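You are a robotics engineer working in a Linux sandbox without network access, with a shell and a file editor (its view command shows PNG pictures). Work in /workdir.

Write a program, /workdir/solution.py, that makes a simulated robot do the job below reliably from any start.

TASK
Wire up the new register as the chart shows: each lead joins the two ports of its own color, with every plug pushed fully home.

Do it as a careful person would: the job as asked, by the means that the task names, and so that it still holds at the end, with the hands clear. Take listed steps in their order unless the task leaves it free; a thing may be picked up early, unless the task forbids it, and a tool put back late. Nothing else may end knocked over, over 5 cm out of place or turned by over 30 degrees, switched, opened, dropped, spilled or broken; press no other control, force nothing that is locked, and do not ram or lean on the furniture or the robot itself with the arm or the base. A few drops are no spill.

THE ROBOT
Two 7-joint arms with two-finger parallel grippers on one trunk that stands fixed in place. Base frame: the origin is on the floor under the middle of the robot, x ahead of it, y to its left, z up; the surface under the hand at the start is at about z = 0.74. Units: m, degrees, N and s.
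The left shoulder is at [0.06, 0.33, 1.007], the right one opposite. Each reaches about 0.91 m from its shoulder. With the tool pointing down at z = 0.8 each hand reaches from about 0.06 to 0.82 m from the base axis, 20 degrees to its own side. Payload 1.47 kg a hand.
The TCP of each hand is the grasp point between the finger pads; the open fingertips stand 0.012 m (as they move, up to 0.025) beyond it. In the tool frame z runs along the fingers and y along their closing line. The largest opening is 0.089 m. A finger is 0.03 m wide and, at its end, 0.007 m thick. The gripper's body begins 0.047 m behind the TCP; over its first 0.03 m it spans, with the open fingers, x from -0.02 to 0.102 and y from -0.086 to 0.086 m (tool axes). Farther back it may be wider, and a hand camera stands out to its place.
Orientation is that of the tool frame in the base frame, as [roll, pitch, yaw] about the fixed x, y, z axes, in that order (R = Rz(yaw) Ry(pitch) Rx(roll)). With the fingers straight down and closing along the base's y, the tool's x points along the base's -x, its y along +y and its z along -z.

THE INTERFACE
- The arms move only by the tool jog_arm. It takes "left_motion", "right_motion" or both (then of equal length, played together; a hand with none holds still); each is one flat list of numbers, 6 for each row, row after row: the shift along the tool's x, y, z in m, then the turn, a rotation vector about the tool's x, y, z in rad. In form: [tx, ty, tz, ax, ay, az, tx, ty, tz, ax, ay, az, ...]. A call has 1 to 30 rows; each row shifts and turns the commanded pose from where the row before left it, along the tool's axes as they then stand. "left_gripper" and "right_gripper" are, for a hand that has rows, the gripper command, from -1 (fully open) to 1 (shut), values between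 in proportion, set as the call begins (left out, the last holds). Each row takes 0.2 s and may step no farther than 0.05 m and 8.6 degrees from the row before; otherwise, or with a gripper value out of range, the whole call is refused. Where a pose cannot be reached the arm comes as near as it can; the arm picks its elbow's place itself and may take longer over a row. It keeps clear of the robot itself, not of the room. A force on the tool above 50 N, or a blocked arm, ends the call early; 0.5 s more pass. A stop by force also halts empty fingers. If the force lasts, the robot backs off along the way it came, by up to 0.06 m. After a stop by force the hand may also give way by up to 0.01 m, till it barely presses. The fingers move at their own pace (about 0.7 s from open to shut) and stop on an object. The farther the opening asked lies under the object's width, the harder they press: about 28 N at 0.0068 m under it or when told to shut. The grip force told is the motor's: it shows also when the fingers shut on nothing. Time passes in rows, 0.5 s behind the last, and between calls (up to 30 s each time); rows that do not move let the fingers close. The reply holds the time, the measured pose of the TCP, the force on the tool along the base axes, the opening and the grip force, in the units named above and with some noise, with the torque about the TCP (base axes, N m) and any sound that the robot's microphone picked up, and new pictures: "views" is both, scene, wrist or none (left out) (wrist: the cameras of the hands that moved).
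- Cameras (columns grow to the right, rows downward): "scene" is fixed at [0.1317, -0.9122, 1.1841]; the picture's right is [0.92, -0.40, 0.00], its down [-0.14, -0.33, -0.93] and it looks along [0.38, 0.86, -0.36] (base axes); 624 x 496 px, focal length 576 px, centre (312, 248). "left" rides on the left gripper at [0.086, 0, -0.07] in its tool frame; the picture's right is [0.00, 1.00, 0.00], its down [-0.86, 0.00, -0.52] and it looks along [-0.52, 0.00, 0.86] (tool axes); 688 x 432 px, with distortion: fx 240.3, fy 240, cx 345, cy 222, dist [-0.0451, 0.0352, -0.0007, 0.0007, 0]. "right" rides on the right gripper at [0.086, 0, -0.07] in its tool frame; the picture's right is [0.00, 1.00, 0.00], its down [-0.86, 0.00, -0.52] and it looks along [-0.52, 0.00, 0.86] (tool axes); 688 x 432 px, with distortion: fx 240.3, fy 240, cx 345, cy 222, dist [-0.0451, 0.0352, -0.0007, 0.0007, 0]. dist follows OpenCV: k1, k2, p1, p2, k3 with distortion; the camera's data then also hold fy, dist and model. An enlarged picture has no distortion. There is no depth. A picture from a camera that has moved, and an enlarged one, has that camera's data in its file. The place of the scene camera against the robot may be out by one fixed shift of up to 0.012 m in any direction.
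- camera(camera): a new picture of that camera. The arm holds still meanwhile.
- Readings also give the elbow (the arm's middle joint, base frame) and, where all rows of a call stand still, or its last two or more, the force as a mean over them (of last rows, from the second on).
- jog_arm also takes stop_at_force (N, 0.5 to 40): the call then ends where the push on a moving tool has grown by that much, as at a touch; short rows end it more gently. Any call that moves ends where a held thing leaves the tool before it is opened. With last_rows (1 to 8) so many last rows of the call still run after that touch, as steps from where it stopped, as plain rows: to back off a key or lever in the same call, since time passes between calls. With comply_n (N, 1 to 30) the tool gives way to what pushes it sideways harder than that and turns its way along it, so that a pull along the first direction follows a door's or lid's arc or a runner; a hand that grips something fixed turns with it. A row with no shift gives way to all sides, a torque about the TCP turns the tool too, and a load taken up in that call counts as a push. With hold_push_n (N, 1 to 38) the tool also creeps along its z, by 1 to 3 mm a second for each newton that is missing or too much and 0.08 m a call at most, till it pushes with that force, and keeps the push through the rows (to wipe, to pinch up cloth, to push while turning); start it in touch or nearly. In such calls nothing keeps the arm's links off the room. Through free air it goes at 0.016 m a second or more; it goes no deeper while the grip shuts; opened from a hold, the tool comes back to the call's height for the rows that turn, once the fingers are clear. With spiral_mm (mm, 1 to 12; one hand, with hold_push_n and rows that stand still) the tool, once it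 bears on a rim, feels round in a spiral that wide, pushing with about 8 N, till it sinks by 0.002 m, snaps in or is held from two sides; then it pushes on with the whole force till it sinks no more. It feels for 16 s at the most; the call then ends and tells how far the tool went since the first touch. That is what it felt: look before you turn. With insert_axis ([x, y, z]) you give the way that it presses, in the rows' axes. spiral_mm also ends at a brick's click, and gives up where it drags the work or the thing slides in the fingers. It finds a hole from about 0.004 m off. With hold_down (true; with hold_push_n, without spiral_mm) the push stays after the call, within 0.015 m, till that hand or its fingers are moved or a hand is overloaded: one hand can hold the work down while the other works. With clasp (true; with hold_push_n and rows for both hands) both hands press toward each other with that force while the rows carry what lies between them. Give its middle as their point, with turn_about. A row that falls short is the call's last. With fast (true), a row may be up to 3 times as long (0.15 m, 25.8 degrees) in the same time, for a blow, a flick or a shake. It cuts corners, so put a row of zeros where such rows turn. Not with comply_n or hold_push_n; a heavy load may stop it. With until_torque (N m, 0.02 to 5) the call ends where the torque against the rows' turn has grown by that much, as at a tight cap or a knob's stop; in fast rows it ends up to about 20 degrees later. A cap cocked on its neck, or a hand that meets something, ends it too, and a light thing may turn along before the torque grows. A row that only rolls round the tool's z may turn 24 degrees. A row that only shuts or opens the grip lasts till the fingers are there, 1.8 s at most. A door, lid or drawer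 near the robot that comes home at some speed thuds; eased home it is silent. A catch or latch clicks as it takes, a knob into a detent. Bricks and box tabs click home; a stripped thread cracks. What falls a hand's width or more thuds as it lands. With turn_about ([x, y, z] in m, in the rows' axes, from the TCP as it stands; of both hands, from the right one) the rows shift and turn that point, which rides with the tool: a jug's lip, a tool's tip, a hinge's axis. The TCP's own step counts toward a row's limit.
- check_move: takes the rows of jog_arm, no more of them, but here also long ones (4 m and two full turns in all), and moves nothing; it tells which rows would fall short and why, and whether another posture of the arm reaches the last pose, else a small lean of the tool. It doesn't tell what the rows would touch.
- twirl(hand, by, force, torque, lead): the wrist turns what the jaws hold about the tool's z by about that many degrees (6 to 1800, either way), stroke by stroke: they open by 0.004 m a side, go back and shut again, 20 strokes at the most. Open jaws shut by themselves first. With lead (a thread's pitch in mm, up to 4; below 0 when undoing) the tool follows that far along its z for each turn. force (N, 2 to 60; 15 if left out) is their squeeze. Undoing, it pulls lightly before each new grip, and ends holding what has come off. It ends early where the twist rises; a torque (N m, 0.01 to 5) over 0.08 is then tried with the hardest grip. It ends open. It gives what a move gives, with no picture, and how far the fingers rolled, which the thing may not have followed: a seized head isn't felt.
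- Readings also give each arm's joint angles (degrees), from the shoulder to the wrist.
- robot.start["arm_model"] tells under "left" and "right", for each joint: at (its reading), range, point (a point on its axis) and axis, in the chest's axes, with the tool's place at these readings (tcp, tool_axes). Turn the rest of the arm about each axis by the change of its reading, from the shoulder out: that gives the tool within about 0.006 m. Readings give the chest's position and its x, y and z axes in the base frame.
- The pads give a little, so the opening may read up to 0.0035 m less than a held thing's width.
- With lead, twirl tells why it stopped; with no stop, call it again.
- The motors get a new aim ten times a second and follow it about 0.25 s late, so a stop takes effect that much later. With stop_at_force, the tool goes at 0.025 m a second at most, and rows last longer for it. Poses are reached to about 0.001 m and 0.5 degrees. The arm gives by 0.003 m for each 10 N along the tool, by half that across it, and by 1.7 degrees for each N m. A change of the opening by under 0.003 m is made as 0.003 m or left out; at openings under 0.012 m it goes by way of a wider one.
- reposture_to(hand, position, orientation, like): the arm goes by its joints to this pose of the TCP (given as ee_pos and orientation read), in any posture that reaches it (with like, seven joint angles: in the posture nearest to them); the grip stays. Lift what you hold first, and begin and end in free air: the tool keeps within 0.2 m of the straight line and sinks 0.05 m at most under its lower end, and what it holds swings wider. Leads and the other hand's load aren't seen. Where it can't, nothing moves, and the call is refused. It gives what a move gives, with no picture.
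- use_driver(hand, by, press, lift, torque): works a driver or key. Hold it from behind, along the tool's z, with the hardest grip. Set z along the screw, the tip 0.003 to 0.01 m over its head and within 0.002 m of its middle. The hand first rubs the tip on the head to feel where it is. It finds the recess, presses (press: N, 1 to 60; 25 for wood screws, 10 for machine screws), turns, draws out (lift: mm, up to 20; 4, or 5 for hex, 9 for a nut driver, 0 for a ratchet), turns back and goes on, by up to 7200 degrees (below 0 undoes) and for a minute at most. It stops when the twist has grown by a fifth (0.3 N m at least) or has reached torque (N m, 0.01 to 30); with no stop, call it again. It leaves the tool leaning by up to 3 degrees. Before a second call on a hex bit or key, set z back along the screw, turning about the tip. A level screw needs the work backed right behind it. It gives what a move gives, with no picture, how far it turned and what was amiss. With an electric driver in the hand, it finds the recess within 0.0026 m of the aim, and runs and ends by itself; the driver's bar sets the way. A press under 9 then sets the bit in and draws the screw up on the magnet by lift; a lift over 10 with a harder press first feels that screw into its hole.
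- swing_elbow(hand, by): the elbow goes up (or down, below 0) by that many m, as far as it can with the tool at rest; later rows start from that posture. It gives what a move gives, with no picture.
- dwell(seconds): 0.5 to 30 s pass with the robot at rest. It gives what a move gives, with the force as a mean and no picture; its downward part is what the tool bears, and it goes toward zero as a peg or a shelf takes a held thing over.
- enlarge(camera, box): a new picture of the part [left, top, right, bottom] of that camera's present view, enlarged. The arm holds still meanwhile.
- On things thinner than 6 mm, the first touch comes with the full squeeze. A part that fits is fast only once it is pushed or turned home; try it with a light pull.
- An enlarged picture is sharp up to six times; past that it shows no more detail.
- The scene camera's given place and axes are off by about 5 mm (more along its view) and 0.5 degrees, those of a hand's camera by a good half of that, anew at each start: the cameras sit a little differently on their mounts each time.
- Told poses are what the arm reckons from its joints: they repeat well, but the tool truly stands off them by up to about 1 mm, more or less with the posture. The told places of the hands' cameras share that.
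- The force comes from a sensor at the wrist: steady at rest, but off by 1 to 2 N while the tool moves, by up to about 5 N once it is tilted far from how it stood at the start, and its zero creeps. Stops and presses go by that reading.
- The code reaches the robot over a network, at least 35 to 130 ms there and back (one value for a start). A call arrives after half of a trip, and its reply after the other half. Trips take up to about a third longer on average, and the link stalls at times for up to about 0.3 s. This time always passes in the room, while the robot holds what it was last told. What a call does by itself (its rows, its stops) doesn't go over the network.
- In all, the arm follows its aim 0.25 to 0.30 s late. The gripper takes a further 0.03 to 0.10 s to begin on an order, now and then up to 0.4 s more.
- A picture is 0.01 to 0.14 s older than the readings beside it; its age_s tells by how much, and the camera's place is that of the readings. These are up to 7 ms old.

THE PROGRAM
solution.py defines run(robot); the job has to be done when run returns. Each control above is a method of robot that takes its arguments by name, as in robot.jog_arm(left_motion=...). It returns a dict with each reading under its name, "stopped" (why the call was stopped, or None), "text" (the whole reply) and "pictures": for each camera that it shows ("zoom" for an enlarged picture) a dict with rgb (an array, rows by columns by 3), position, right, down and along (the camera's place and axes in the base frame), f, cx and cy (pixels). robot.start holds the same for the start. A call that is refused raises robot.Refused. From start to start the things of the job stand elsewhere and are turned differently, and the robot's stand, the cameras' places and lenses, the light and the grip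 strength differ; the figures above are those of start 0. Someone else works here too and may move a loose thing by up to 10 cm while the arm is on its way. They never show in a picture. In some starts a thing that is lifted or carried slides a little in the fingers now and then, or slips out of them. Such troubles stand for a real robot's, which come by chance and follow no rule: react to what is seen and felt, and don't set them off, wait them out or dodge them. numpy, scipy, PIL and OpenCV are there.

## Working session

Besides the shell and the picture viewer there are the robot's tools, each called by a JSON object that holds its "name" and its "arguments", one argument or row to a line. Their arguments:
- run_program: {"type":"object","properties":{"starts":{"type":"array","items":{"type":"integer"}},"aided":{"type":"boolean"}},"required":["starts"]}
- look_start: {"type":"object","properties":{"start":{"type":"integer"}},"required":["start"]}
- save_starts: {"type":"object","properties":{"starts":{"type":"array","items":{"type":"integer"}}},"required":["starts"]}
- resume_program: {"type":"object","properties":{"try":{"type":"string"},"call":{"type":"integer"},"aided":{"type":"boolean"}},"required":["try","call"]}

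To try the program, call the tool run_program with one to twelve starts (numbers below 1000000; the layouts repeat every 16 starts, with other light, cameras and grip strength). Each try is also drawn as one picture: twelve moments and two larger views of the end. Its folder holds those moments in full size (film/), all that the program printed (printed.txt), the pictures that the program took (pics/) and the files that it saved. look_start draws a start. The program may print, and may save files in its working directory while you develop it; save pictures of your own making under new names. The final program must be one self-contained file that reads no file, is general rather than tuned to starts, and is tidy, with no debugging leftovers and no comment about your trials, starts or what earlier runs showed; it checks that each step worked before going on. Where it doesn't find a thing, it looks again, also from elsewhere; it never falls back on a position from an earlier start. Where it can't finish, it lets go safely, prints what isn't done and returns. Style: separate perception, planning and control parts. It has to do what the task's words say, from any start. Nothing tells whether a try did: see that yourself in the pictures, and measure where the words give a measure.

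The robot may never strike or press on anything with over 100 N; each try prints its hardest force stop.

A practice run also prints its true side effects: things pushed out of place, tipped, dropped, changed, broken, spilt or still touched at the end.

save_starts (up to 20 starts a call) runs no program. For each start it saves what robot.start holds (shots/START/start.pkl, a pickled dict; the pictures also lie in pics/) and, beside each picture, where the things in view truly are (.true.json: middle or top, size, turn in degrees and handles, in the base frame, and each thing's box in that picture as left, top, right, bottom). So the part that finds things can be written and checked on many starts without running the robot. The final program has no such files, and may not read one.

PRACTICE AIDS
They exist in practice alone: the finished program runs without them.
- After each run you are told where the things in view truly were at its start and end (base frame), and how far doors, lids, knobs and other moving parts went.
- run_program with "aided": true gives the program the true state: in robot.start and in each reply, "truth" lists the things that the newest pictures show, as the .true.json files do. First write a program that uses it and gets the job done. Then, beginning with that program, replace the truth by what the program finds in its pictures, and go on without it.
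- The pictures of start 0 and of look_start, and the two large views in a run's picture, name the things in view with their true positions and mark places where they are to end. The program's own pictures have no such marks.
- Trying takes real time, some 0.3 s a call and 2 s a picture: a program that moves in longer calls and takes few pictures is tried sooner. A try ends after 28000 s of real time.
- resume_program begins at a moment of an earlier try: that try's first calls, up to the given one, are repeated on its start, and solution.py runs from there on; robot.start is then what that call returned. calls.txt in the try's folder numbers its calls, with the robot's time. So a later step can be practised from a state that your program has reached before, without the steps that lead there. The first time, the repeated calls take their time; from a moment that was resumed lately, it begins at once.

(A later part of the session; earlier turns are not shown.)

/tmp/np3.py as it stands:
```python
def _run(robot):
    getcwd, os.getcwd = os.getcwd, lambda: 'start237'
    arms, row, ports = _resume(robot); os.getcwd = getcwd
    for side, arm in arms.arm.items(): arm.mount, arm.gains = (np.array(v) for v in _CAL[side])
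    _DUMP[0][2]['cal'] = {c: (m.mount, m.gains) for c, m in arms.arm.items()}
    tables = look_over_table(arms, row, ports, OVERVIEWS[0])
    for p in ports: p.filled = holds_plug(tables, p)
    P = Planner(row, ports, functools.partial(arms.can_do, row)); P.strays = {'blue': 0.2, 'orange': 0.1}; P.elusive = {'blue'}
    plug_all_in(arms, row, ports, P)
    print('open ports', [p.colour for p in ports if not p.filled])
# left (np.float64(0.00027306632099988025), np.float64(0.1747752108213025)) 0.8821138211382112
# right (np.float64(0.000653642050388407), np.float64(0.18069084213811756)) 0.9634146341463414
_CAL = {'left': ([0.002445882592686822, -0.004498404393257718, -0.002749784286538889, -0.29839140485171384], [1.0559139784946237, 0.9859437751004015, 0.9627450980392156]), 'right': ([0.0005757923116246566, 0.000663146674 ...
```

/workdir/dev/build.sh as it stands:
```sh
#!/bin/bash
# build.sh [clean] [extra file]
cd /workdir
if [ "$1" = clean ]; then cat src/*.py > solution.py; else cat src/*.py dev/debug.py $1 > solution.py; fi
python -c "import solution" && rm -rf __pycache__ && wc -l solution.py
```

```bash
cd /workdir && sed -n 420,644p src/50_control.py
```

```text
    let_go(arm)
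    clear = backed_off(arm.pose, 0.1)
    arm.follow([clear, *swing(clear, parking_pose(arm.side), arm.unwinding)])


def hand_over(giver, taker, job, held):
    """The giver lets go only if the taker's fingers have shut on the plug."""
    *approach, tool = job.taking_path(taker.pose, giver.pose @ held)
    if taker.follow(approach, job.onward.grip.opening):
        taker.feel_along([tool], TOUCH)
    if taker.pose.gap_to(tool)[0] < 0.003:
        taker.set_opening(0)
    if abs(taker.width - job.onward.grip.width) > 0.003:
        withdraw(taker)
        raise Setback("the other hand did not get hold of it")
    withdraw(giver)


def tip_in_port(arm, port, held):
    """Where the held plug's tip is, in the port's frame, and the turn that would line the plug up."""
    plug = arm.pose @ held
    tip = port.pose.local(plug.ahead(HALF_BODY + SHAPES[port.colour].tip).p)
    return tip, plug.R @ plug.turn_to(port.pose)


def line_up(arm, port, held):
    """Brings the tip to just before the hole in ever shorter steps, each of which takes out the last one's miss."""
    for gap in (0.007, 0.003):
        arm.follow([port.seat.ahead(-SHAPES[port.colour].tip - gap) @ held.inverse()], stop_at_force=TOUCH)


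def push_home(arm, port, held):
    """Pushes step by step, giving way sideways. Returns the push that made the plug snap in, or None."""
    rest, width, touched, hardest = arm.force, arm.width, None, TOUCH
    for _ in range(45):
        tip, rotation = tip_in_port(arm, port, held)
        force = (arm.force - rest) @ port.pose.R
        hardest = max(hardest, -force[0])
        if touched is None and -force[0] > 2.5:
            touched = tip[0]
        if -force[0] > HARDEST_PUSH or -force[0] > RIM_PUSH and tip[0] < touched + 0.001:
            break
        if tip[0] - (touched or 0) > SHAPES[port.colour].tip + 0.005 or arm.has_lost(width):
            break
        step = -0.7 * tip if touched is None else YIELDING * force
        step[0] = 0.0015 if touched is None else 0.002
        arm.nudge(port.pose.R @ step, 0.5 * rotation)
        if arm.heard_snap:
            press_to_bottom(arm, replace(port, resistance=hardest), rest)
            return hardest
    unload(arm, rest)
    return None


def press_to_bottom(arm, port, rest):
    """Pushes harder than it takes to slide a plug, or as hard as the grip holds. Returns whether it got so far."""
    push = min(port.resistance + EXTRA_PUSH, HARDEST_PRESS)
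    for _ in range(15):
        force = (arm.force - rest) @ port.pose.R
        is_pressed = -force[0] > push or protrusion(arm.pose.inverse() @ port.seat) < 0.001
        if is_pressed:
            break
        arm.nudge(port.pose.R @ np.r_[np.clip(GIVE[0] * (push + force[0]), 0.002, 0.005), YIELDING * force[1:]])
    unload(arm, rest)
    return is_pressed


def unload(arm, rest):
    """Takes the arm's aim back, first along the push, till the hand hardly presses."""
    for give in (GIVE * X, GIVE, GIVE, GIVE):
        force = arm.force - rest
        if np.linalg.norm(force) < 4:
            return
        arm.nudge(give * force)


def plug_in(arm, port, plug, as_gripped):
    """Tries one aim after the other, as long as the plug lies straight in the fingers and stands out of them."""
    width = arm.width
    for across, up in AIMS:
        seen = look_at_port(arm, port, plug, as_gripped)
        held, aim = seen or as_gripped, replace(port, pose=port.pose @ Pose(np.array([0, across, up])))
        if protrusion(held) < -0.002:
            break
        line_up(arm, aim, held)
        check_hold(arm, width)
        resistance = push_home(arm, aim, held)
        if resistance:
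            port.filled, port.resistance = True, resistance
            return
        has_turned = tip_in_port(arm, aim, held)[0][0] > SHAPES[port.colour].tip + 0.001
        arm.follow([port.seat.ahead(-STAND_OFF) @ held.inverse()])
        port.filled = arm.has_lost(width)  # the plug may have stayed in the port; the next overview tells
        check_hold(arm, width)
        if has_turned or not seen:
            break
    raise Setback("the plug did not go in")


def do_job(arms, row, ports, tables, job):
    arm = arms.arm[job.side]
    hover(arms, row, job)
    if not job.plug.is_aloft:
        job = home_in(arm, row, ports, job)
    try:
        held = take_hold(arm, job)
    except (Setback, arms.robot.Refused):
        let_go(arm)
        raise
    try:
        carry(arm, row, job, held)
        if isinstance(job, Handover):
            hand_over(arm, arms.arm[job.onward.side], job, held)
            arm, job, held = arms.arm[job.onward.side], job.onward, job.onward.held
            carry(arm, row, job, held)
            check_grip(arm, job)
        if isinstance(job, Insertion):
            plug_in(arm, job.port, job.plug, held)
    except (Setback, arms.robot.Refused):
        if arm.width > 0.001:
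            lay_down(arm, shift_to_free_place(row, tables, job.plug.colour, arm.pose @ held))
        let_go(arm)
        get_clear(arm, row)
        raise
    let_go(arm)
    if job.grip.is_on_cable:
        get_clear(arm, row)


def press_again(arms, row, job):
    """Takes a plug that is in its port and presses it to the bottom."""
    arm = arms.arm[job.side]
    hover(arms, row, job)
    rest = arm.force
    try:
        reach_down(arm, job.grip)
        arm.set_opening(0)
        if arm.has_lost(job.grip.width):
            raise Setback("the fingers did not get hold of the plug")
        job.port.is_pressed = press_to_bottom(arm, job.port, rest)
    finally:
        let_go(arm)


# ----------------------------------------------------------------------------
# The whole job
# ----------------------------------------------------------------------------

MOST_JOBS = 70


def plug_all_in(arms, row, ports, planner):
    """Works till the pictures show a plug in every port or no more can be done. Returns whether it tried any job."""
    tried_before, fruitless = planner.jobs_tried, 0
    while fruitless < len(OVERVIEWS):
        tables = take_stock(arms, row, ports, fruitless)
        if all(port.filled for port in ports) or planner.jobs_tried == MOST_JOBS:
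            break
        plugs = loose_plugs(tables, ports)
        aloft = {plug: look_round_plug(arms, row, plug) for plug in plugs if plug.colour in planner.elusive}
        job = planner.choose(plugs, tables, aloft)
        fruitless = 0 if job else fruitless + 1
        if job:
            try:
                do_job(arms, row, ports, tables, job)
                planner.note(job, None)
            except (Setback, arms.robot.Refused) as setback:
                print(f"{job.plug.colour} lead: {setback}; looking again.")
                planner.note(job, setback)
    return planner.jobs_tried > tried_before


def press_along_row(arms, row, ports, side, choices):
    """One hand presses those plugs home for which it has one of so many easiest ways."""
    turned = 0
    for port in ports:
        jobs = [replace(job, reaching_turn=job.reaching_turn - turned) for job in pressings(row, port)[:choices]]
        job = next((job for job in jobs if job.side == side and arms.can_do(row, job)), None)
        if job:
            turned += job.reaching_turn
            try:
                press_again(arms, row, job)
            except (Setback, arms.robot.Refused) as setback:
                print(f"{port.colour} lead: {setback}; it is still to be pressed home.")
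    if turned:
        go_to_overview(arms, row)


def press_all_home(arms, row, ports):
    """Each plug is pressed by the hand that reaches it best or, failing that, in any way."""
    for port in ports:
        port.is_pressed = False
    for choices, side in itertools.product((1, 4), SIDES):
        waiting = [port for port in ports if port.filled and not port.is_pressed]
        press_along_row(arms, row, sorted(waiting, key=lambda port: -abs(port.pose.p[1])), side, choices)


def wire_up(arms, row, ports):
    planner = Planner(row, ports, functools.partial(arms.can_do, row))
    while plug_all_in(arms, row, ports, planner):
        press_all_home(arms, row, ports)


def report(ports):
    """Prints what is not done."""
    faults = []
    for colour in SHAPES:
        own = of_colour(ports, colour)
        if not own:
            faults.append(f"the {colour} ports were not found")
        elif not all(port.filled for port in own):
            faults.append(f"the {colour} lead is not plugged in at both ends")
        elif not all(port.is_pressed for port in own):
            faults.append(f"the {colour} lead is plugged in, but could not be pressed home once more")
    print(f"Not done: {'; '.join(faults)}." if faults else "All leads are plugged in and pressed home.")


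def run(robot):
    arms = Arms(robot)
    calibrate(arms)
    ports, row = survey(arms) or ([], None)
    ports = [port for port in ports if mate_of(port, ports)]
    if ports:
        wire_up(arms, row, ports)
    report(ports)
```

```bash
cd /workdir && python dev/res.py 062_237:221:3 /tmp/np3.py
```

```text
2458 solution.py
```

{"name": "resume_program", "arguments": {
  "try": "074_start1021",
  "call": 571,
  "aided": true
}}

```text
start 1021: the program ran to its end; ended at 1329 s after 95 calls; force stops 0; side effects: none; picture: runs/077_start1021/film.png
truly, at the start (base frame, m): white lead middle [0.395, 0.21, 0.743]; white plug middle [0.351, 0.047, 0.746], turned 171.0 degrees; white plug middle [0.398, 0.094, 0.746], turned 171.0 degrees; blue lead middle [0.41, -0.247, 0.744]; blue plug middle [0.477, -0.094, 0.746], turned -31.0 degrees; blue plug middle [0.489, -0.159, 0.746], turned -30.0 degrees; red lead middle [0.327, 0.306, 0.743]; red plug middle [0.31, 0.138, 0.745], turned 180.0 degrees; red plug middle [0.349, 0.192, 0.745], turned 180.0 degrees; green lead middle [0.426, -0.174, 0.743]; green plug middle [0.351, -0.024, 0.745], turned 21.0 degrees; green plug middle [0.407, -0.059, 0.745], turned 22.0 degrees; orange lead middle [0.437, 0.188, 0.743]; orange plug middle [0.429, 0.02, 0.747], turned -156.0 degrees; orange plug middle [0.443, 0.085, 0.747], turned -156.0 degrees; yellow lead middle [0.262, -0.241, 0.743]
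truly, at the end (base frame, m): white lead middle [0.445, 0.259, 0.765]; white plug middle [0.534, 0.425, 0.776], turned -89.0 degrees; white plug middle [0.534, 0.11, 0.776], turned -90.0 degrees; blue lead middle [0.397, 0.158, 0.757]; blue plug middle [0.533, 0.334, 0.776], turned -88.0 degrees; blue plug middle [0.384, 0.019, 0.751], turned -75.0 degrees; red lead middle [0.409, 0.155, 0.755]; red plug middle [0.533, 0.022, 0.776], turned -90.0 degrees; red plug middle [0.533, 0.218, 0.775], turned -90.0 degrees; green lead middle [0.434, -0.054, 0.761]; green plug middle [0.532, -0.02, 0.776], turned 85.0 degrees; green plug middle [0.533, -0.204, 0.776], turned -93.0 degrees; orange lead middle [0.413, -0.169, 0.756]; orange plug middle [0.535, -0.315, 0.776], turned -90.0 degrees; orange plug middle [0.535, -0.066, 0.776], turned -89.0 degrees; yellow lead middle [0.421, -0.271, 0.766]
blue lead: it was held back on the way; looking again.
blue lead: it was held back on the way; looking again.
blue lead: the fingers did not get a clean hold; looking again.
open ports ['blue']
clock 1328.7 calls 95
```

```bash
cd /workdir; grep -v "^   #" runs/077*/log.txt | cut -c1-330
```

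```text
look_over_table:  (0.9s)
look_over_table:  (0.9s)
loose_plugs: blue[381.0, -18.0]h-40 filled w11 w11 y11 g11 o11 y11 g11 o11 r11 r11 b11 (0.4s)
fit_body: [385.2, -28.0, 757.9] [132.6, 15.9, 131.8] miss 0.13 (3.0s)
find_plug_aloft: [385.2, -28.0, 757.9] [-42.6, -15.9, -48.2] side True truth [('blue plug', [0.385, -0.027, 0.757], -124.0, 105)] (3.4s)
choose_job: left blue[385.0, -28.0]h-48SIDE body[399.0, -43.0] s0 t0 rev e0 c0.20 -> Handover [440.0, 67.0]h0 turns -48 48 cost 0.11 (0.3s)
take_hold: entry 0 w 0.0111 z 0.7766 [-20.1, 0.0, 19.5] [180.0, 0.0, -0.0] (0.0s)
do_job: SETBACK it was held back on the way
look_over_table:  (0.9s)
loose_plugs: blue[393.0, 7.0]h3SIDE filled w11 w11 y11 g11 o11 y11 g11 o11 r11 r11 b11 (0.3s)
fit_body: [397.6, 20.4, 767.6] [22.8, -27.3, 22.1] miss 0.18 (3.1s)
find_plug_aloft: [397.6, 20.4, 767.6] [22.8, -27.3, 22.1] side False truth [('blue plug', [0.397, 0.021, 0.768], -57.0, 116)] (3.5s)
choose_job: left blue[398.0, 20.0]h22 body[393.0, 19.0] s0 t5 e0 c0.30 -> Insertion [534.0, 67.0]h0 turns -160 -22 cost 0.16 (0.1s)
measure_held_plug: [-0.1, -0.2, 0.9] [-0.0, 3.3, -0.0] (0.5s)
held_truth: [([0.398, 0.02, 0.767], 116, [0.749, 0.786])]
take_hold: entry 0 w 0.0181 z 0.7795 [-6.9, 0.0, 20.2] [180.0, -5.0, 180.0] (0.6s)
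do_job: SETBACK it was held back on the way
look_over_table:  (0.9s)
loose_plugs: blue[378.0, 13.0]h6SIDE filled w11 w11 y11 g11 o11 y11 g11 o11 r11 r11 b11 (0.3s)
fit_body: [380.6, 18.7, 757.9] [16.5, -16.4, 18.2] miss 0.16 (3.4s)
find_plug_aloft: [380.6, 18.7, 757.9] [16.5, -16.4, 18.2] side False truth [('blue plug', [0.38, 0.019, 0.757], -67.0, 106)] (3.8s)
choose_job: right blue[381.0, 19.0]h18 body[376.0, 17.0] s0 t5 e0 c0.30 -> Insertion [534.0, 67.0]h0 turns 197 -18 cost 0.20 (0.2s)
take_hold: SETBACK the fingers did not get a clean hold
do_job: SETBACK the fingers did not get a clean hold
look_over_table:  (0.9s)
```

```bash
cd /workdir && awk '/take_hold/{c=7} c&&c--' runs/077*/log.txt | cut -c1-260; ls runs/077_start1021/pics | tail -12
```

```text
take_hold: entry 0 w 0.0111 z 0.7766 [-20.1, 0.0, 19.5] [180.0, 0.0, -0.0] (0.0s)
   #21 t1144.8 jog2 L [406.0, -30.4, 841.9] [137.7, -16.1, -48.5] F[-0.3, 0.0, -0.9] w11.1 q[152.0, -37.0, -117.0, 124.0, 20.0, 40.0, -40.0] {'stop_at_force': 6.0}  
   #22 t1151.2 jog15 L [459.6, 80.2, 854.1] [135.1, 0.1, 0.1] F[-0.2, -0.7, -0.8] w11.1 q[130.0, -19.0, -110.0, 138.0, 53.0, 32.0, -28.0] {'stop_at_force': 6.0}  
   #23 t1158.6 jog30 R [413.7, 5.9, 881.9] [141.8, 10.2, 171.9] F[1.1, -1.4, 0.4] w33.7 q[-52.0, 25.0, 84.0, 150.0, -25.0, -3.0, -125.0] {'right_gripper': np.float64(0.236)}  
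   #24 t1159.7 jog1 R [411.6, 18.6, 887.3] [134.5, 8.7, 170.7] F[0.6, -1.3, 0.7] w33.7 {'right_gripper': np.float64(0.236)}  
   #25 t1162.3 jog2 R [421.8, 53.7, 853.8] [134.2, 9.2, 170.7] F[-0.3, -2.5, 2.2] w33.7 q[-25.0, 32.0, 60.0, 145.0, -21.0, -17.0, -130.0] {'stop_at_force': 4.0}  
   #26 t1163.5 jog2 R [422.7, 52.8, 853.2] [134.3, 9.7, 170.9] F[2.5, -3.1, 0.7] w18.5 q[-24.0, 31.0, 60.0, 145.0, -21.0, -17.0, -130.0] {'right_gripper': 1.0}  
take_hold: entry 0 w 0.0181 z 0.7795 [-6.9, 0.0, 20.2] [180.0, -5.0, 180.0] (0.6s)
   #59 t1241.4 jog2 L [386.5, 7.1, 844.1] [156.1, 31.8, -160.4] F[-0.1, 0.1, -0.7] w18.1 q[53.0, 22.0, 7.0, 113.0, -38.0, 72.0, -72.0] {'stop_at_force': 6.0}  
   #60 t1243.7 jog16 L [388.4, 7.2, 875.5] [156.3, 32.0, -160.2] F[3.0, -0.4, -2.6] w18.1 q[53.0, 19.0, 8.0, 112.0, -37.0, 75.0, -74.0] {'stop_at_force': 6.0}  stopped in row 2 (left hand): the force on the tool changed by as much as was asked; the commanded p
   #61 t1245.2 jog2 L [380.8, 17.7, 875.1] [156.5, 32.2, -160.0] F[2.9, -1.0, -2.4] w18.1 q[53.0, 17.0, 8.0, 115.0, -37.0, 74.0, -74.0] {'stop_at_force': 6.0}  stopped in row 1 (left hand): the force on the tool changed by as much as was asked; the commanded p
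   #62 t1246.5 jog1 L [376.1, 21.9, 875.5] [156.6, 32.1, -159.8] F[2.7, -1.1, -2.1] w18.1 {'stop_at_force': 6.0}  stopped in row 1 (left hand): the force on the tool changed by as much as was asked; the commanded pose now lies on the row's line, as far along a
   #63 t1247.9 jog1 L [371.4, 29.0, 875.6] [157.0, 32.2, -159.6] F[4.1, -2.1, -3.0] w18.1 {'stop_at_force': 6.0}  stopped in row 1 (left hand): the force on the tool changed by as much as was asked; the commanded pose now lies on the row's line, as far along a
   #64 t1249.2 jog1 L [369.1, 31.7, 876.3] [156.9, 32.2, -159.5] F[5.0, -2.1, -3.5] w18.1 {'stop_at_force': 6.0}  stopped in row 1 (left hand): the force on the tool changed by as much as was asked; the commanded pose now lies on the row's line, as far along a
take_hold: SETBACK the fingers did not get a clean hold
   #90 t1318.4 jog2 R [372.3, 6.0, 774.4] [155.9, 20.8, -164.2] F[0.8, -0.7, 0.3] w28.5 q[152.0, -39.0, -122.0, 138.0, -111.0, 9.0, -74.0] {'right_gripper': 0.351}  
   #91 t1320.4 jog1 R [365.3, -10.3, 804.0] [155.9, 20.8, -164.2] F[0.8, -1.0, 0.3] w28.5 {'stop_at_force': 12.0}  
do_job: SETBACK the fingers did not get a clean hold
   #92 t1327.0 jog30 L [351.3, 271.4, 1008.7] [-179.7, -15.8, -0.2] F[-0.2, 0.1, -0.3] w88.8 q[-2.0, -52.0, 13.0, 154.0, 9.0, 61.0, 4.0] R [350.5, -267.9, 1010.0] [-179.8, -16.2, -0.2] F[1.3, -0.1, -1.0] w88.8 q[34.0, -53.0, -15.0, 154.0, -20.0, 64.0, 30.0] {'
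   #93 t1328.7 rep0 R [352.0, -267.4, 1008.4] [180.0, -15.9, 0.1] F[1.1, -0.3, -1.1] w88.8 q[-11.0, -54.0, 20.0, 154.0, 17.0, 63.0, -2.0] {'hand': 'right', 'position': [0.3513669457947749, -0.26799197413777315, 1.0090068686840556], 'orientation': [180.0, -15.9
   #94 camera {'camera': 'left'} [(432, 688, 3)]
699_right.json
699_right.png
701_zoom.json
701_zoom.png
703_zoom.json
703_zoom.png
705_zoom.json
705_zoom.png
723_left.json
723_left.png
724_right.json
724_right.png
```

View /workdir/runs/077_start1021/film.png

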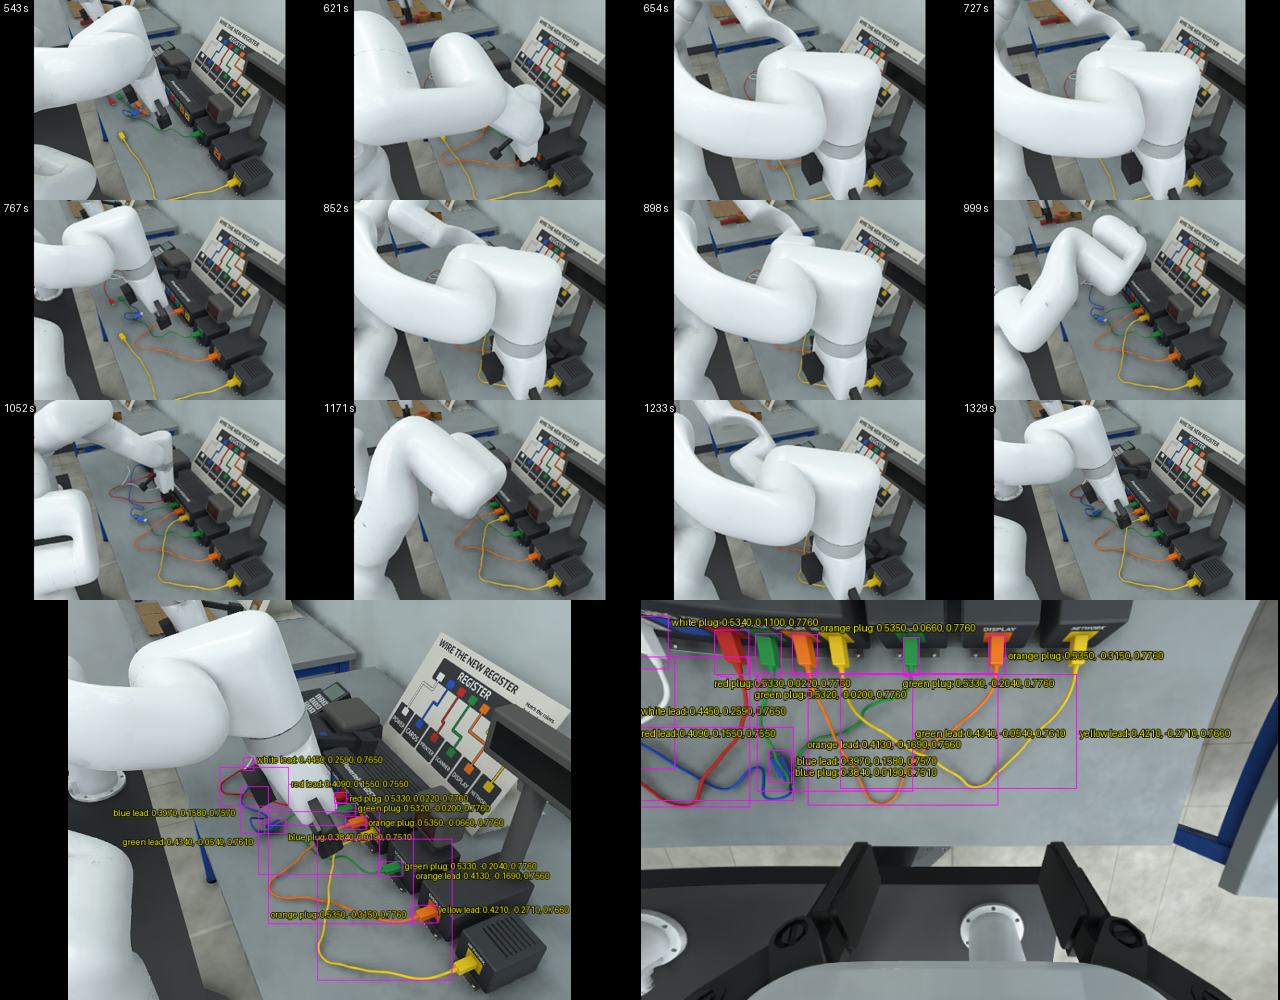

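```bash
cd /workdir && grep -n "^class \|^def \|^    def " src/40_plan.py | sed -n 1,75p; sed -n '/^class Job/,/^def has_room/p' src/40_plan.py | head -210
```

```text
19:def camera_pose(place, heading, tilt):
25:def overview_pose(row, side, shift=(0.0, 0.0)):
31:def poses_round(row, place):
37:def parking_pose(side):
41:def hand_points(opening):
50:def is_clear(row, tool, opening):
57:def is_over_table(row, place):
62:def resting_on_table(tool, opening, rise):
67:def protrusion(held):
72:def backed_off(tool, distance):
76:def in_lane(row, tool, distance=LANE):
81:def swing(start, end, degrees, pivot=None):
99:class Grip:
116:    def is_on_cable(self):
120:    def opening(self):
124:    def tool(self):
129:    def slide(self):
132:    def is_near(self, other):
138:class PlugMove:
152:    def ends_in_port(self):
156:    def gripped(self):
161:    def held(self):
165:    def approach_path(self, row, start):
170:    def lifting_path(self, start):
180:    def carrying_path(self, row, lifted, end):
187:    def end_pose(self, held):
190:    def farthest_pose(self, end):
193:    def key_poses(self):
197:    def paths(self, row, starts):
207:class Insertion(PlugMove):
211:    def end_pose(self, held):
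214:    def farthest_pose(self, end):
219:class Tow(Insertion):
224:    def far_end(self, end):
229:    def carrying_path(self, row, lifted, end):
235:    def key_poses(self):
241:class Handover(PlugMove):
248:    def end_pose(self, held):
251:    def taking_path(self, start, plug):
257:    def paths(self, row, starts):
268:class Haul(PlugMove):
271:    def lifting_path(self, start):
274:    def carrying_path(self, row, lifted, end):
278:def stretch(side, tool):
283:def strain(side, tool, turned):
289:def with_hands(row, job):
311:def finger_area(grip, z, first=0.0, last=0.0, margin=0.0):
319:def obstruction(plug, grip):
324:    def plugs_in(area):
342:def may_scoop(plug):
349:def is_hemmed_in(plug, grip):
354:def best_entry(row, plug, grip):
364:def has_room(row, grip):
369:def skewed(row, grip):
377:def body_grip(plug, **style):
381:def cable_grips(cable, index, cost):
389:def inserting_grips(plug, **style):
396:def passing_grips(plug):
404:def cramped_grips(row, plug):
413:def moving_grips(row, plug):
425:def usable(row, plug, grips):
433:def usable_aloft(row, plug, grips):
448:def mate_of(thing, things):
452:def of_colour(things, colour):
456:def port_side(port, ports):
461:def end_side(plug, plugs):
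463:    def leftness(end, other):
472:def outwardness(row, port):
476:def lies_astray(row, plug, ports):
482:def overhang(row, place):
487:def loop_depth(anchor, place):
493:def turn_into(port, ports, pose):
499:def insertion(plug, grip, port, ports, kind=Insertion):
510:def handovers(row, plug, grip, port, ports):
524:def pressings(row, port):
```

```bash
cd /workdir && grep -E "^   #(2[7-9]|3[0-9]|6[4-9]|8[0-9]) " runs/077*/log.txt | cut -c1-200
```

```text
   #27 t1164.7 jog2 L [459.7, 80.3, 854.1] [135.2, 0.3, 0.3] F[-0.2, 0.2, -0.3] w20.7 q[131.0, -19.0, -110.0, 138.0, 53.0, 32.0, -28.0] {'left_gripper': 0.526}  
   #28 t1166.7 jog1 L [459.3, 105.1, 879.4] [135.3, 0.3, 0.2] F[-0.4, 0.2, -0.2] w20.7 {'stop_at_force': 12.0}  
   #29 t1170.7 jog17 L [320.2, 501.1, 1005.1] [179.6, -0.2, 0.1] F[0.1, -0.1, -0.1] w20.7 q[106.0, 40.0, -148.0, 140.0, 21.0, 77.0, -54.0]   
   #30 t1172.3 jog2 R [424.7, 49.6, 866.8] [134.9, 9.5, 170.2] F[2.9, -4.3, -1.7] w18.1 q[-28.0, 29.0, 64.0, 145.0, -22.0, -14.0, -127.0] {'stop_at_force': 6.0}  stopped in row 1 (right hand): the for
   #31 t1173.8 jog2 R [426.8, 45.8, 876.5] [135.6, 9.7, 169.7] F[2.9, -4.0, -2.0] w18.1 q[-32.0, 28.0, 67.0, 145.0, -23.0, -12.0, -125.0] {'stop_at_force': 6.0}  stopped in row 1 (right hand): the for
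   #32 t1175.2 jog1 R [429.2, 42.7, 883.6] [136.1, 9.4, 169.4] F[3.1, -3.7, -2.4] w18.1 {'stop_at_force': 6.0}  stopped in row 1 (right hand): the force on the tool changed by as much as was asked; th
   #33 t1176.7 jog2 R [420.6, 38.7, 880.4] [136.6, 9.7, 168.9] F[3.7, -4.0, -2.7] w18.1 q[-36.0, 25.0, 71.0, 147.0, -24.0, -12.0, -123.0] {'stop_at_force': 6.0}  stopped in row 1 (right hand): the for
   #34 t1178.0 jog2 R [416.7, 36.0, 880.0] [137.1, 10.0, 168.3] F[3.8, -3.8, -2.7] w18.1 q[-36.0, 24.0, 71.0, 148.0, -23.0, -12.0, -121.0] {'stop_at_force': 6.0}  stopped in row 1 (right hand): the fo
   #35 t1179.4 jog2 R [411.1, 31.8, 878.4] [137.2, 10.1, 167.7] F[4.2, -3.6, -2.8] w18.1 q[-37.0, 22.0, 72.0, 150.0, -24.0, -14.0, -120.0] {'stop_at_force': 6.0}  stopped in row 1 (right hand): the fo
   #36 t1180.7 jog2 R [407.4, 28.8, 877.5] [137.5, 10.5, 167.1] F[4.4, -3.4, -2.9] w18.1 q[-37.0, 21.0, 72.0, 151.0, -23.0, -15.0, -119.0] {'stop_at_force': 6.0}  stopped in row 1 (right hand): the fo
   #37 t1185.2 jog3 R [405.8, 30.1, 781.3] [137.4, 10.3, 167.2] F[0.8, -0.9, 0.4] w18.1 q[-4.0, 34.0, 40.0, 149.0, -12.0, -31.0, -134.0] {'stop_at_force': 4.0}  
   #38 t1186.4 jog2 R [405.7, 30.1, 781.3] [137.4, 10.3, 167.3] F[0.7, -1.0, 0.6] w28.1 q[-4.0, 34.0, 40.0, 149.0, -12.0, -31.0, -134.0] {'right_gripper': 0.369}  
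   #39 t1188.4 jog1 R [395.2, 8.3, 806.1] [137.4, 10.3, 167.3] F[1.0, -1.0, 0.4] w28.1 {'stop_at_force': 12.0}  
   #64 t1249.2 jog1 L [369.1, 31.7, 876.3] [156.9, 32.2, -159.5] F[5.0, -2.1, -3.5] w18.1 {'stop_at_force': 6.0}  stopped in row 1 (left hand): the force on the tool changed by as much as was asked; t
   #65 t1253.7 jog3 L [365.6, 33.8, 779.3] [155.8, 31.8, -160.5] F[0.7, -0.7, 0.1] w18.1 q[52.0, 25.0, 8.0, 121.0, -42.0, 64.0, -65.0] {'stop_at_force': 4.0}  
   #66 t1254.9 jog2 L [365.8, 34.0, 779.2] [155.8, 31.8, -160.5] F[-0.3, 0.0, 0.0] w28.1 q[52.0, 25.0, 8.0, 121.0, -42.0, 64.0, -65.0] {'left_gripper': 0.369}  
   #67 t1256.9 jog1 L [354.2, 14.7, 807.0] [155.9, 31.8, -160.4] F[0.0, 0.4, -0.6] w28.1 {'stop_at_force': 12.0}  
   #68 t1266.2 jog6 L [354.4, 15.1, 1019.6] [155.9, 31.7, -160.5] F[-0.5, 0.1, -0.5] w28.1 q[52.0, 6.0, 13.0, 105.0, -32.0, 94.0, -83.0] {'stop_at_force': 4.0}  
   #69 t1272.2 jog25 L [350.4, 271.7, 1008.6] [180.0, -16.4, 0.4] F[-0.4, 0.1, -0.2] w88.8 q[-1.0, -52.0, 12.0, 155.0, 8.0, 61.0, 5.0] R [351.0, -267.8, 1009.3] [180.0, -16.2, 0.0] F[1.5, -0.2, -1.2] 
   #80 t1296.6 jog28 L [319.6, 501.0, 1007.0] [180.0, 0.1, -0.2] F[-0.2, -0.1, -0.3] w88.8 q[-15.0, -34.0, -15.0, 140.0, -9.0, 74.0, -25.0] R [371.3, 9.0, 839.7] [163.2, 21.0, -163.5] F[1.1, -0.7, -0.
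   #81 t1297.6 jog2 R [375.2, 0.6, 812.0] [162.7, 21.4, -163.2] F[1.0, -0.4, 0.0] w34.0 q[154.0, -20.0, -122.0, 144.0, -78.0, 4.0, -96.0] {'right_gripper': np.float64(0.236)}  
   #82 t1299.8 jog1 R [371.0, 8.7, 775.4] [163.1, 21.1, -163.2] F[1.3, -0.7, 0.2] w34.0 {'stop_at_force': 4.0}  
   #83 t1305.6 jog2 R [371.0, 8.5, 775.2] [163.2, 21.1, -163.7] F[1.4, -2.1, -0.7] w19.2 q[160.0, -31.0, -125.0, 139.0, -100.0, 12.0, -76.0] {'right_gripper': 1.0}  
   #84 t1306.8 jog2 R [370.7, 8.9, 775.5] [163.2, 21.1, -163.7] F[0.9, -0.7, -0.2] w24.1 q[160.0, -31.0, -125.0, 139.0, -100.0, 12.0, -76.0] {'right_gripper': 0.456}  
   #85 t1307.8 jog1 R [371.8, 7.0, 774.7] [158.1, 21.1, -163.9] F[1.0, -0.5, 0.5] w24.1 {'stop_at_force': 6.0}  
   #86 t1313.6 jog2 R [371.9, 6.2, 773.7] [158.2, 21.1, -163.9] F[1.7, -3.9, -2.2] w19.2 q[153.0, -37.0, -122.0, 138.0, -108.0, 11.0, -75.0] {'right_gripper': 1.0}  
   #87 t1314.8 jog2 R [371.2, 7.1, 774.3] [158.2, 21.0, -163.9] F[1.0, -0.6, 0.3] w24.1 q[153.0, -37.0, -122.0, 138.0, -108.0, 11.0, -75.0] {'right_gripper': 0.456}  
   #88 t1315.6 jog1 R [372.2, 6.1, 774.5] [155.9, 20.9, -164.2] F[1.1, -0.8, 0.3] w24.1 {'stop_at_force': 6.0}  
   #89 t1317.2 jog2 R [372.3, 6.0, 774.4] [155.9, 20.8, -164.2] F[0.9, -0.6, 0.7] w18.9 q[152.0, -39.0, -122.0, 138.0, -111.0, 9.0, -74.0] {'right_gripper': 1.0}  
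```

```bash
cd /workdir && sed -n 1,18p src/40_plan.py; sed -n 76,308p src/40_plan.py; sed -n '/    def feel_along/,/    def nudge/p' src/50_control.py
```

```text
# ----------------------------------------------------------------------------
# Planning: poses and paths of the hand
# ----------------------------------------------------------------------------

DOWN = np.diag([-1.0, 1.0, -1.0])   # fingers down, the camera behind them
HOVER = 0.065                       # the height of the last look and of carrying
LANE = 0.10                         # this far from the devices the hand can turn freely
HIGH_CARRY = 0.22                   # a lead's second plug goes this high, so that its loop sweeps nothing
FIRST_TOW = np.array([-0.20, -0.03, 0.28])  # the far end of a tow: before, beyond and above the port
SECOND_TOW = np.array([-0.32, 0.03, 0.28])
STAND_OFF = 0.038                   # how far before its seat a plug is lined up
DRAW = 0.05                         # how far a plug is pulled out by its cable before it is lifted
GRIP_SETBACK = 0.005                # the fingers' middle behind that of the body
SPARE_OPENING = 0.010


def in_lane(row, tool, distance=LANE):
    """This pose, drawn back from the devices to at least that distance."""
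    return tool.moved(-max(row.local(tool.p)[0] + distance, 0) * row.R[:, 0])


def swing(start, end, degrees, pivot=None):
    """Poses from start to end that turn the way round that is nearest to so many degrees.

    They lie on a straight line or, with a pivot that they pass on the inside of the turn, on an arc about it.
    """
    degrees += wrap(end.yaw - start.yaw - degrees)
    shares = np.linspace(0, 1, 6)[1:]
    places = start.p + shares[:, None] * (end.p - start.p)
    if pivot is not None:
        first, last = (complex(*(pose.p - pivot)[:2]) for pose in (start, end))
        arc = np.angle(last / first)
        if arc * degrees > 0:
            spokes = (abs(first) + shares * (abs(last) - abs(first))) * np.exp(1j * (np.angle(first) + shares * arc))
            places[:, :2] = pivot[:2] + np.c_[spokes.real, spokes.imag]
    return [Pose(place, end.turned((share - 1) * degrees).R) for place, share in zip(places, shares)]


@dataclass
class Grip:
    """Where and how the hand takes a plug or, if `piece` holds some of its points, a cable."""
    spot: Pose                  # its x runs along the plug or the cable, toward the tip
    width: float
    piece: np.ndarray = None
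    way: float = 0.0            # along the cable, from the plug's collar
    tilt: float = 0.0           # the hand leans back by this much
    skew: float = 0.0           # and is turned against the plug by this much
    is_reversed: bool = False   # the camera is on the tip's side
    is_square: bool = False     # the fingers shut along the devices' fronts, however the plug lies
    rise: float = 0.0005        # of the fingers' ends over the table
    spare: float = SPARE_OPENING
    entry: float = 0.0          # the fingers come down so far ahead, and push crossing cables off as they slide in
    backing_cost: float = 0.2   # of an entry from behind, which leaves the lead on top of those cables
    cost: float = 0.0

    @property
    def is_on_cable(self):
        return self.piece is not None

    @property
    def opening(self):
        return self.width + self.spare + 1.6 * FINGER_HALF_WIDTH * np.tan(np.radians(abs(self.skew)))

    @property
    def tool(self):
        R = self.spot.R @ turn("z", self.skew + 180 * self.is_reversed) @ turn("y", -self.tilt) @ DOWN
        return resting_on_table(Pose(self.spot.p - (FINGER_END - 0.004) * R[:, 2], R), self.opening, self.rise)

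    @property
    def slide(self):
        return self.entry * self.spot.R[:, 0]

    def is_near(self, other):
        is_alike = self.is_on_cable == other.is_on_cable and self.is_square == other.is_square
        return is_alike and np.linalg.norm(self.spot.p - other.spot.p) < 0.012


@dataclass
class PlugMove:
    """A plug's way from `start` to a better place on the table. The other jobs are variations of it."""
    plug: Plug
    grip: Grip
    start: Pose
    target: Pose
    carrying_turn: float
    side: str = None
    reaching_turn: float = 0.0  # of the hand, from the overview to the grip
    cost: float = 0.0
    pivot: np.ndarray = None    # the lead's bend, which stays put if the plug goes round it
    rise: float = 0.0           # of the way, over the usual height of carrying

    @property
    def ends_in_port(self):
        return isinstance(self, (Insertion, Handover))

    @property
    def gripped(self):
        """The plug's pose once the fingers are shut and have turned it their way."""
        return self.start.turned(self.grip.skew, self.grip.spot.p)

    @property
    def held(self):
        """What is carried, in the tool's frame."""
        return self.grip.tool.inverse() @ self.gripped

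    def approach_path(self, row, start):
        """From high over the table to the hover over the grip."""
        hover = self.grip.tool.moved(HOVER * Z)
        return swing(start, in_lane(row, hover.moved(0.04 * Z), 0.14), self.reaching_turn) + [hover]

    def lifting_path(self, start):
        """From the grip to the height of carrying. A plug that is covered is first drawn free."""
        if self.grip.entry:
            drawn = start.moved(0.012 * Z + self.grip.slide + 0.025 * unit(self.grip.slide))
            return [start.moved(0.003 * Z), drawn, drawn.at_height(start.p[2] + HOVER)]
        if not (self.grip.is_on_cable or self.grip.is_square):
            return [start.moved(HOVER * Z)]
        drawn = start.moved(0.01 * Z - DRAW * self.grip.spot.R[:, 0])
        return [start.moved(0.008 * Z), drawn, drawn.moved(0.02 * Z)]

    def carrying_path(self, row, lifted, end):
        """Over the other leads and down."""
        above = end.at_height(max(lifted.p[2], end.p[2]))
        first, last = in_lane(row, lifted), in_lane(row, above)
        across = [first, *(in_lane(row, pose) for pose in swing(first, last, self.carrying_turn, self.pivot))]
        return [*(pose.moved(self.rise * Z) for pose in across), last, above, end]

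    def end_pose(self, held):
        return resting_on_table(self.target @ held.inverse(), self.grip.opening, max(self.grip.rise, 0) / 4 + 0.002)

    def farthest_pose(self, end):
        return end

    def key_poses(self):
        """The poses that ask most of the arm, each with the turn that is made from the grip on."""
        return [(self.grip.tool, 0), (self.end_pose(self.held), self.carrying_turn)]

    def paths(self, row, starts):
        """The whole way of each hand, with some turn to spare at the grip and at the target."""
        tool, end, idle = self.grip.tool, self.end_pose(self.held), other_side(self.side)
        lifting, spare = self.lifting_path(tool), 4 * np.sign(self.reaching_turn + np.array([0, self.carrying_turn]))
        path = [*self.approach_path(row, starts[self.side]), tool.turned(spare[0]), *lifting,
                *self.carrying_path(row, lifting[-1], end), self.farthest_pose(end).turned(spare[1])]
        return {self.side: path, idle: [parking_pose(idle)]}


@dataclass
class Insertion(PlugMove):
    """A plug's way into its port."""
    port: Port = None

    def end_pose(self, held):
        return self.target.ahead(-STAND_OFF) @ held.inverse()

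    def farthest_pose(self, end):
        return end.moved((STAND_OFF + 0.015) * self.target.R[:, 0])


@dataclass
class Tow(Insertion):
    """The way of a stray lead's first plug: up and past its port, to draw the lead out from under the others."""

    reach: np.ndarray = None

    def far_end(self, end):
        """The pose at which the hand turns back, and its turn against the pose at the port."""
        onward = -np.sign(self.port.pose.local(self.start.p)[1])
        return Pose(self.port.pose.apply(self.reach * (1, onward, 1)), end.turned(60 * onward).R), 60 * onward

    def carrying_path(self, row, lifted, end):
        far, turned = self.far_end(end)
        first, above = in_lane(row, lifted), end.at_height(lifted.p[2])
        out, back = swing(first, far, self.carrying_turn + turned), swing(far, in_lane(row, above), -turned)
        return [first, *out, *back, above, end]

    def key_poses(self):
        far, turned = self.far_end(self.end_pose(self.held))
        return [(far, self.carrying_turn + turned), *super().key_poses()]


@dataclass
class Handover(PlugMove):
    """The way of a plug that lies on its side to where the other hand takes it by its flanks, for the `onward` job.

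    The hands meet at a right angle, each leaning to its own side.
    """
    onward: Insertion = None

    def end_pose(self, held):
        return self.target @ held.inverse()

    def taking_path(self, start, plug):
        """The other hand's way to the plug that is held out at this pose."""
        tool = plug.rolled(90 * OUTWARD[self.side]) @ self.onward.held.inverse()
        beside = Pose(tool.p - 0.11 * OUTWARD[self.side] * Y, self.onward.grip.tool.R)
        return [*swing(start, beside, self.onward.reaching_turn), backed_off(tool, 0.05), tool]

    def paths(self, row, starts):
        giving, end = super().paths(row, starts)[self.side], self.end_pose(self.held)
        leaving = [end, backed_off(end, 0.1), Pose(parking_pose(self.side).p, self.grip.tool.R)]
        parking, at_port = parking_pose(self.onward.side), self.onward.end_pose(self.onward.held)
        *approach, tool = self.taking_path(parking, end @ self.held)
        taking = [parking] * (len(giving) - len(approach)) + approach + [tool] * len(leaving)
        plugging = [tool.moved(HOVER * Z), at_port.moved(2 * HOVER * Z), self.onward.farthest_pose(at_port)]
        return {self.side: giving + leaving, self.onward.side: taking + plugging}


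@dataclass
class Haul(PlugMove):
    """The way of a cable whose plug hangs over the table's edge: up and in, to bring the plug onto the table."""

    def lifting_path(self, start):
        return [start.moved(0.008 * Z), start.moved(0.04 * Z)]

    def carrying_path(self, row, lifted, end):
        return [end.moved(HIGH_CARRY * Z), end]


def stretch(side, tool):
    """How near a pose is to the end of the arm's reach; from 1 on it is beyond it."""
    return max(0, (np.linalg.norm(tool.p - 0.25 * tool.R[:, 2] - SHOULDERS[side]) - 0.60) / 0.15)


def strain(side, tool, turned):
    """The same, for the arm's reach and the wrist's range, if the hand has turned so far from the overview."""
    wrist = abs(azimuth(tool.p - 0.25 * tool.R[:, 2] - SHOULDERS[side]) - 12 * OUTWARD[side] - turned)
    return max(stretch(side, tool), (wrist - 165) / 75)


def with_hands(row, job):
    """A job as either hand could do it, the easiest way first, but for what is plainly out of reach."""
    poses, jobs = job.key_poses(), []
    nearest = wrap(job.grip.tool.yaw - row.yaw)
    for side, reaching in itertools.product(SIDES, (nearest, nearest - np.copysign(360, nearest))):
        effort = max(strain(side, pose, reaching + turned) for pose, turned in poses)
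        if effort < 1:
            cost = effort + 10 * max(effort - 0.7, 0) + abs(reaching) / 1000
            jobs.append(replace(job, side=side, reaching_turn=reaching, cost=cost))
    if jobs and is_clear(row, poses[-1][0], job.grip.opening):
        yield from sorted(jobs, key=lambda job: job.cost)


# ----------------------------------------------------------------------------
# Planning: grips
# ----------------------------------------------------------------------------

SKEW = 16
ENTRIES = (0, *np.arange(0.02, 0.085, 0.01), *-np.arange(0.02, 0.065, 0.01))
BLOCKED = 7.0           # a grip that costs this much for what lies in its way is not tried
    def feel_along(self, path, force):
        """Follows a path till a force of this size stops the hand and stays. Returns whether it got to the end."""
        rest, width = self.force, self.width
        poses = subdivide([self.pose, *path], 0.045, 8)[1:]
        for _ in range(4):
            if self.follow(poses, stop_at_force=force):
                return True
            gaps = [np.dot(self.pose.gap_to(pose), (1, 0.002)) for pose in poses]
            if np.linalg.norm(self.force - rest) > 0.5 * force or self.has_lost(width) or gaps[-1] < 0.0025:
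                break
            poses = poses[min(np.argmin(gaps) + 1, len(poses) - 1):]
        return False

    def nudge(self, shift, rotation=np.zeros(3), **options):
```

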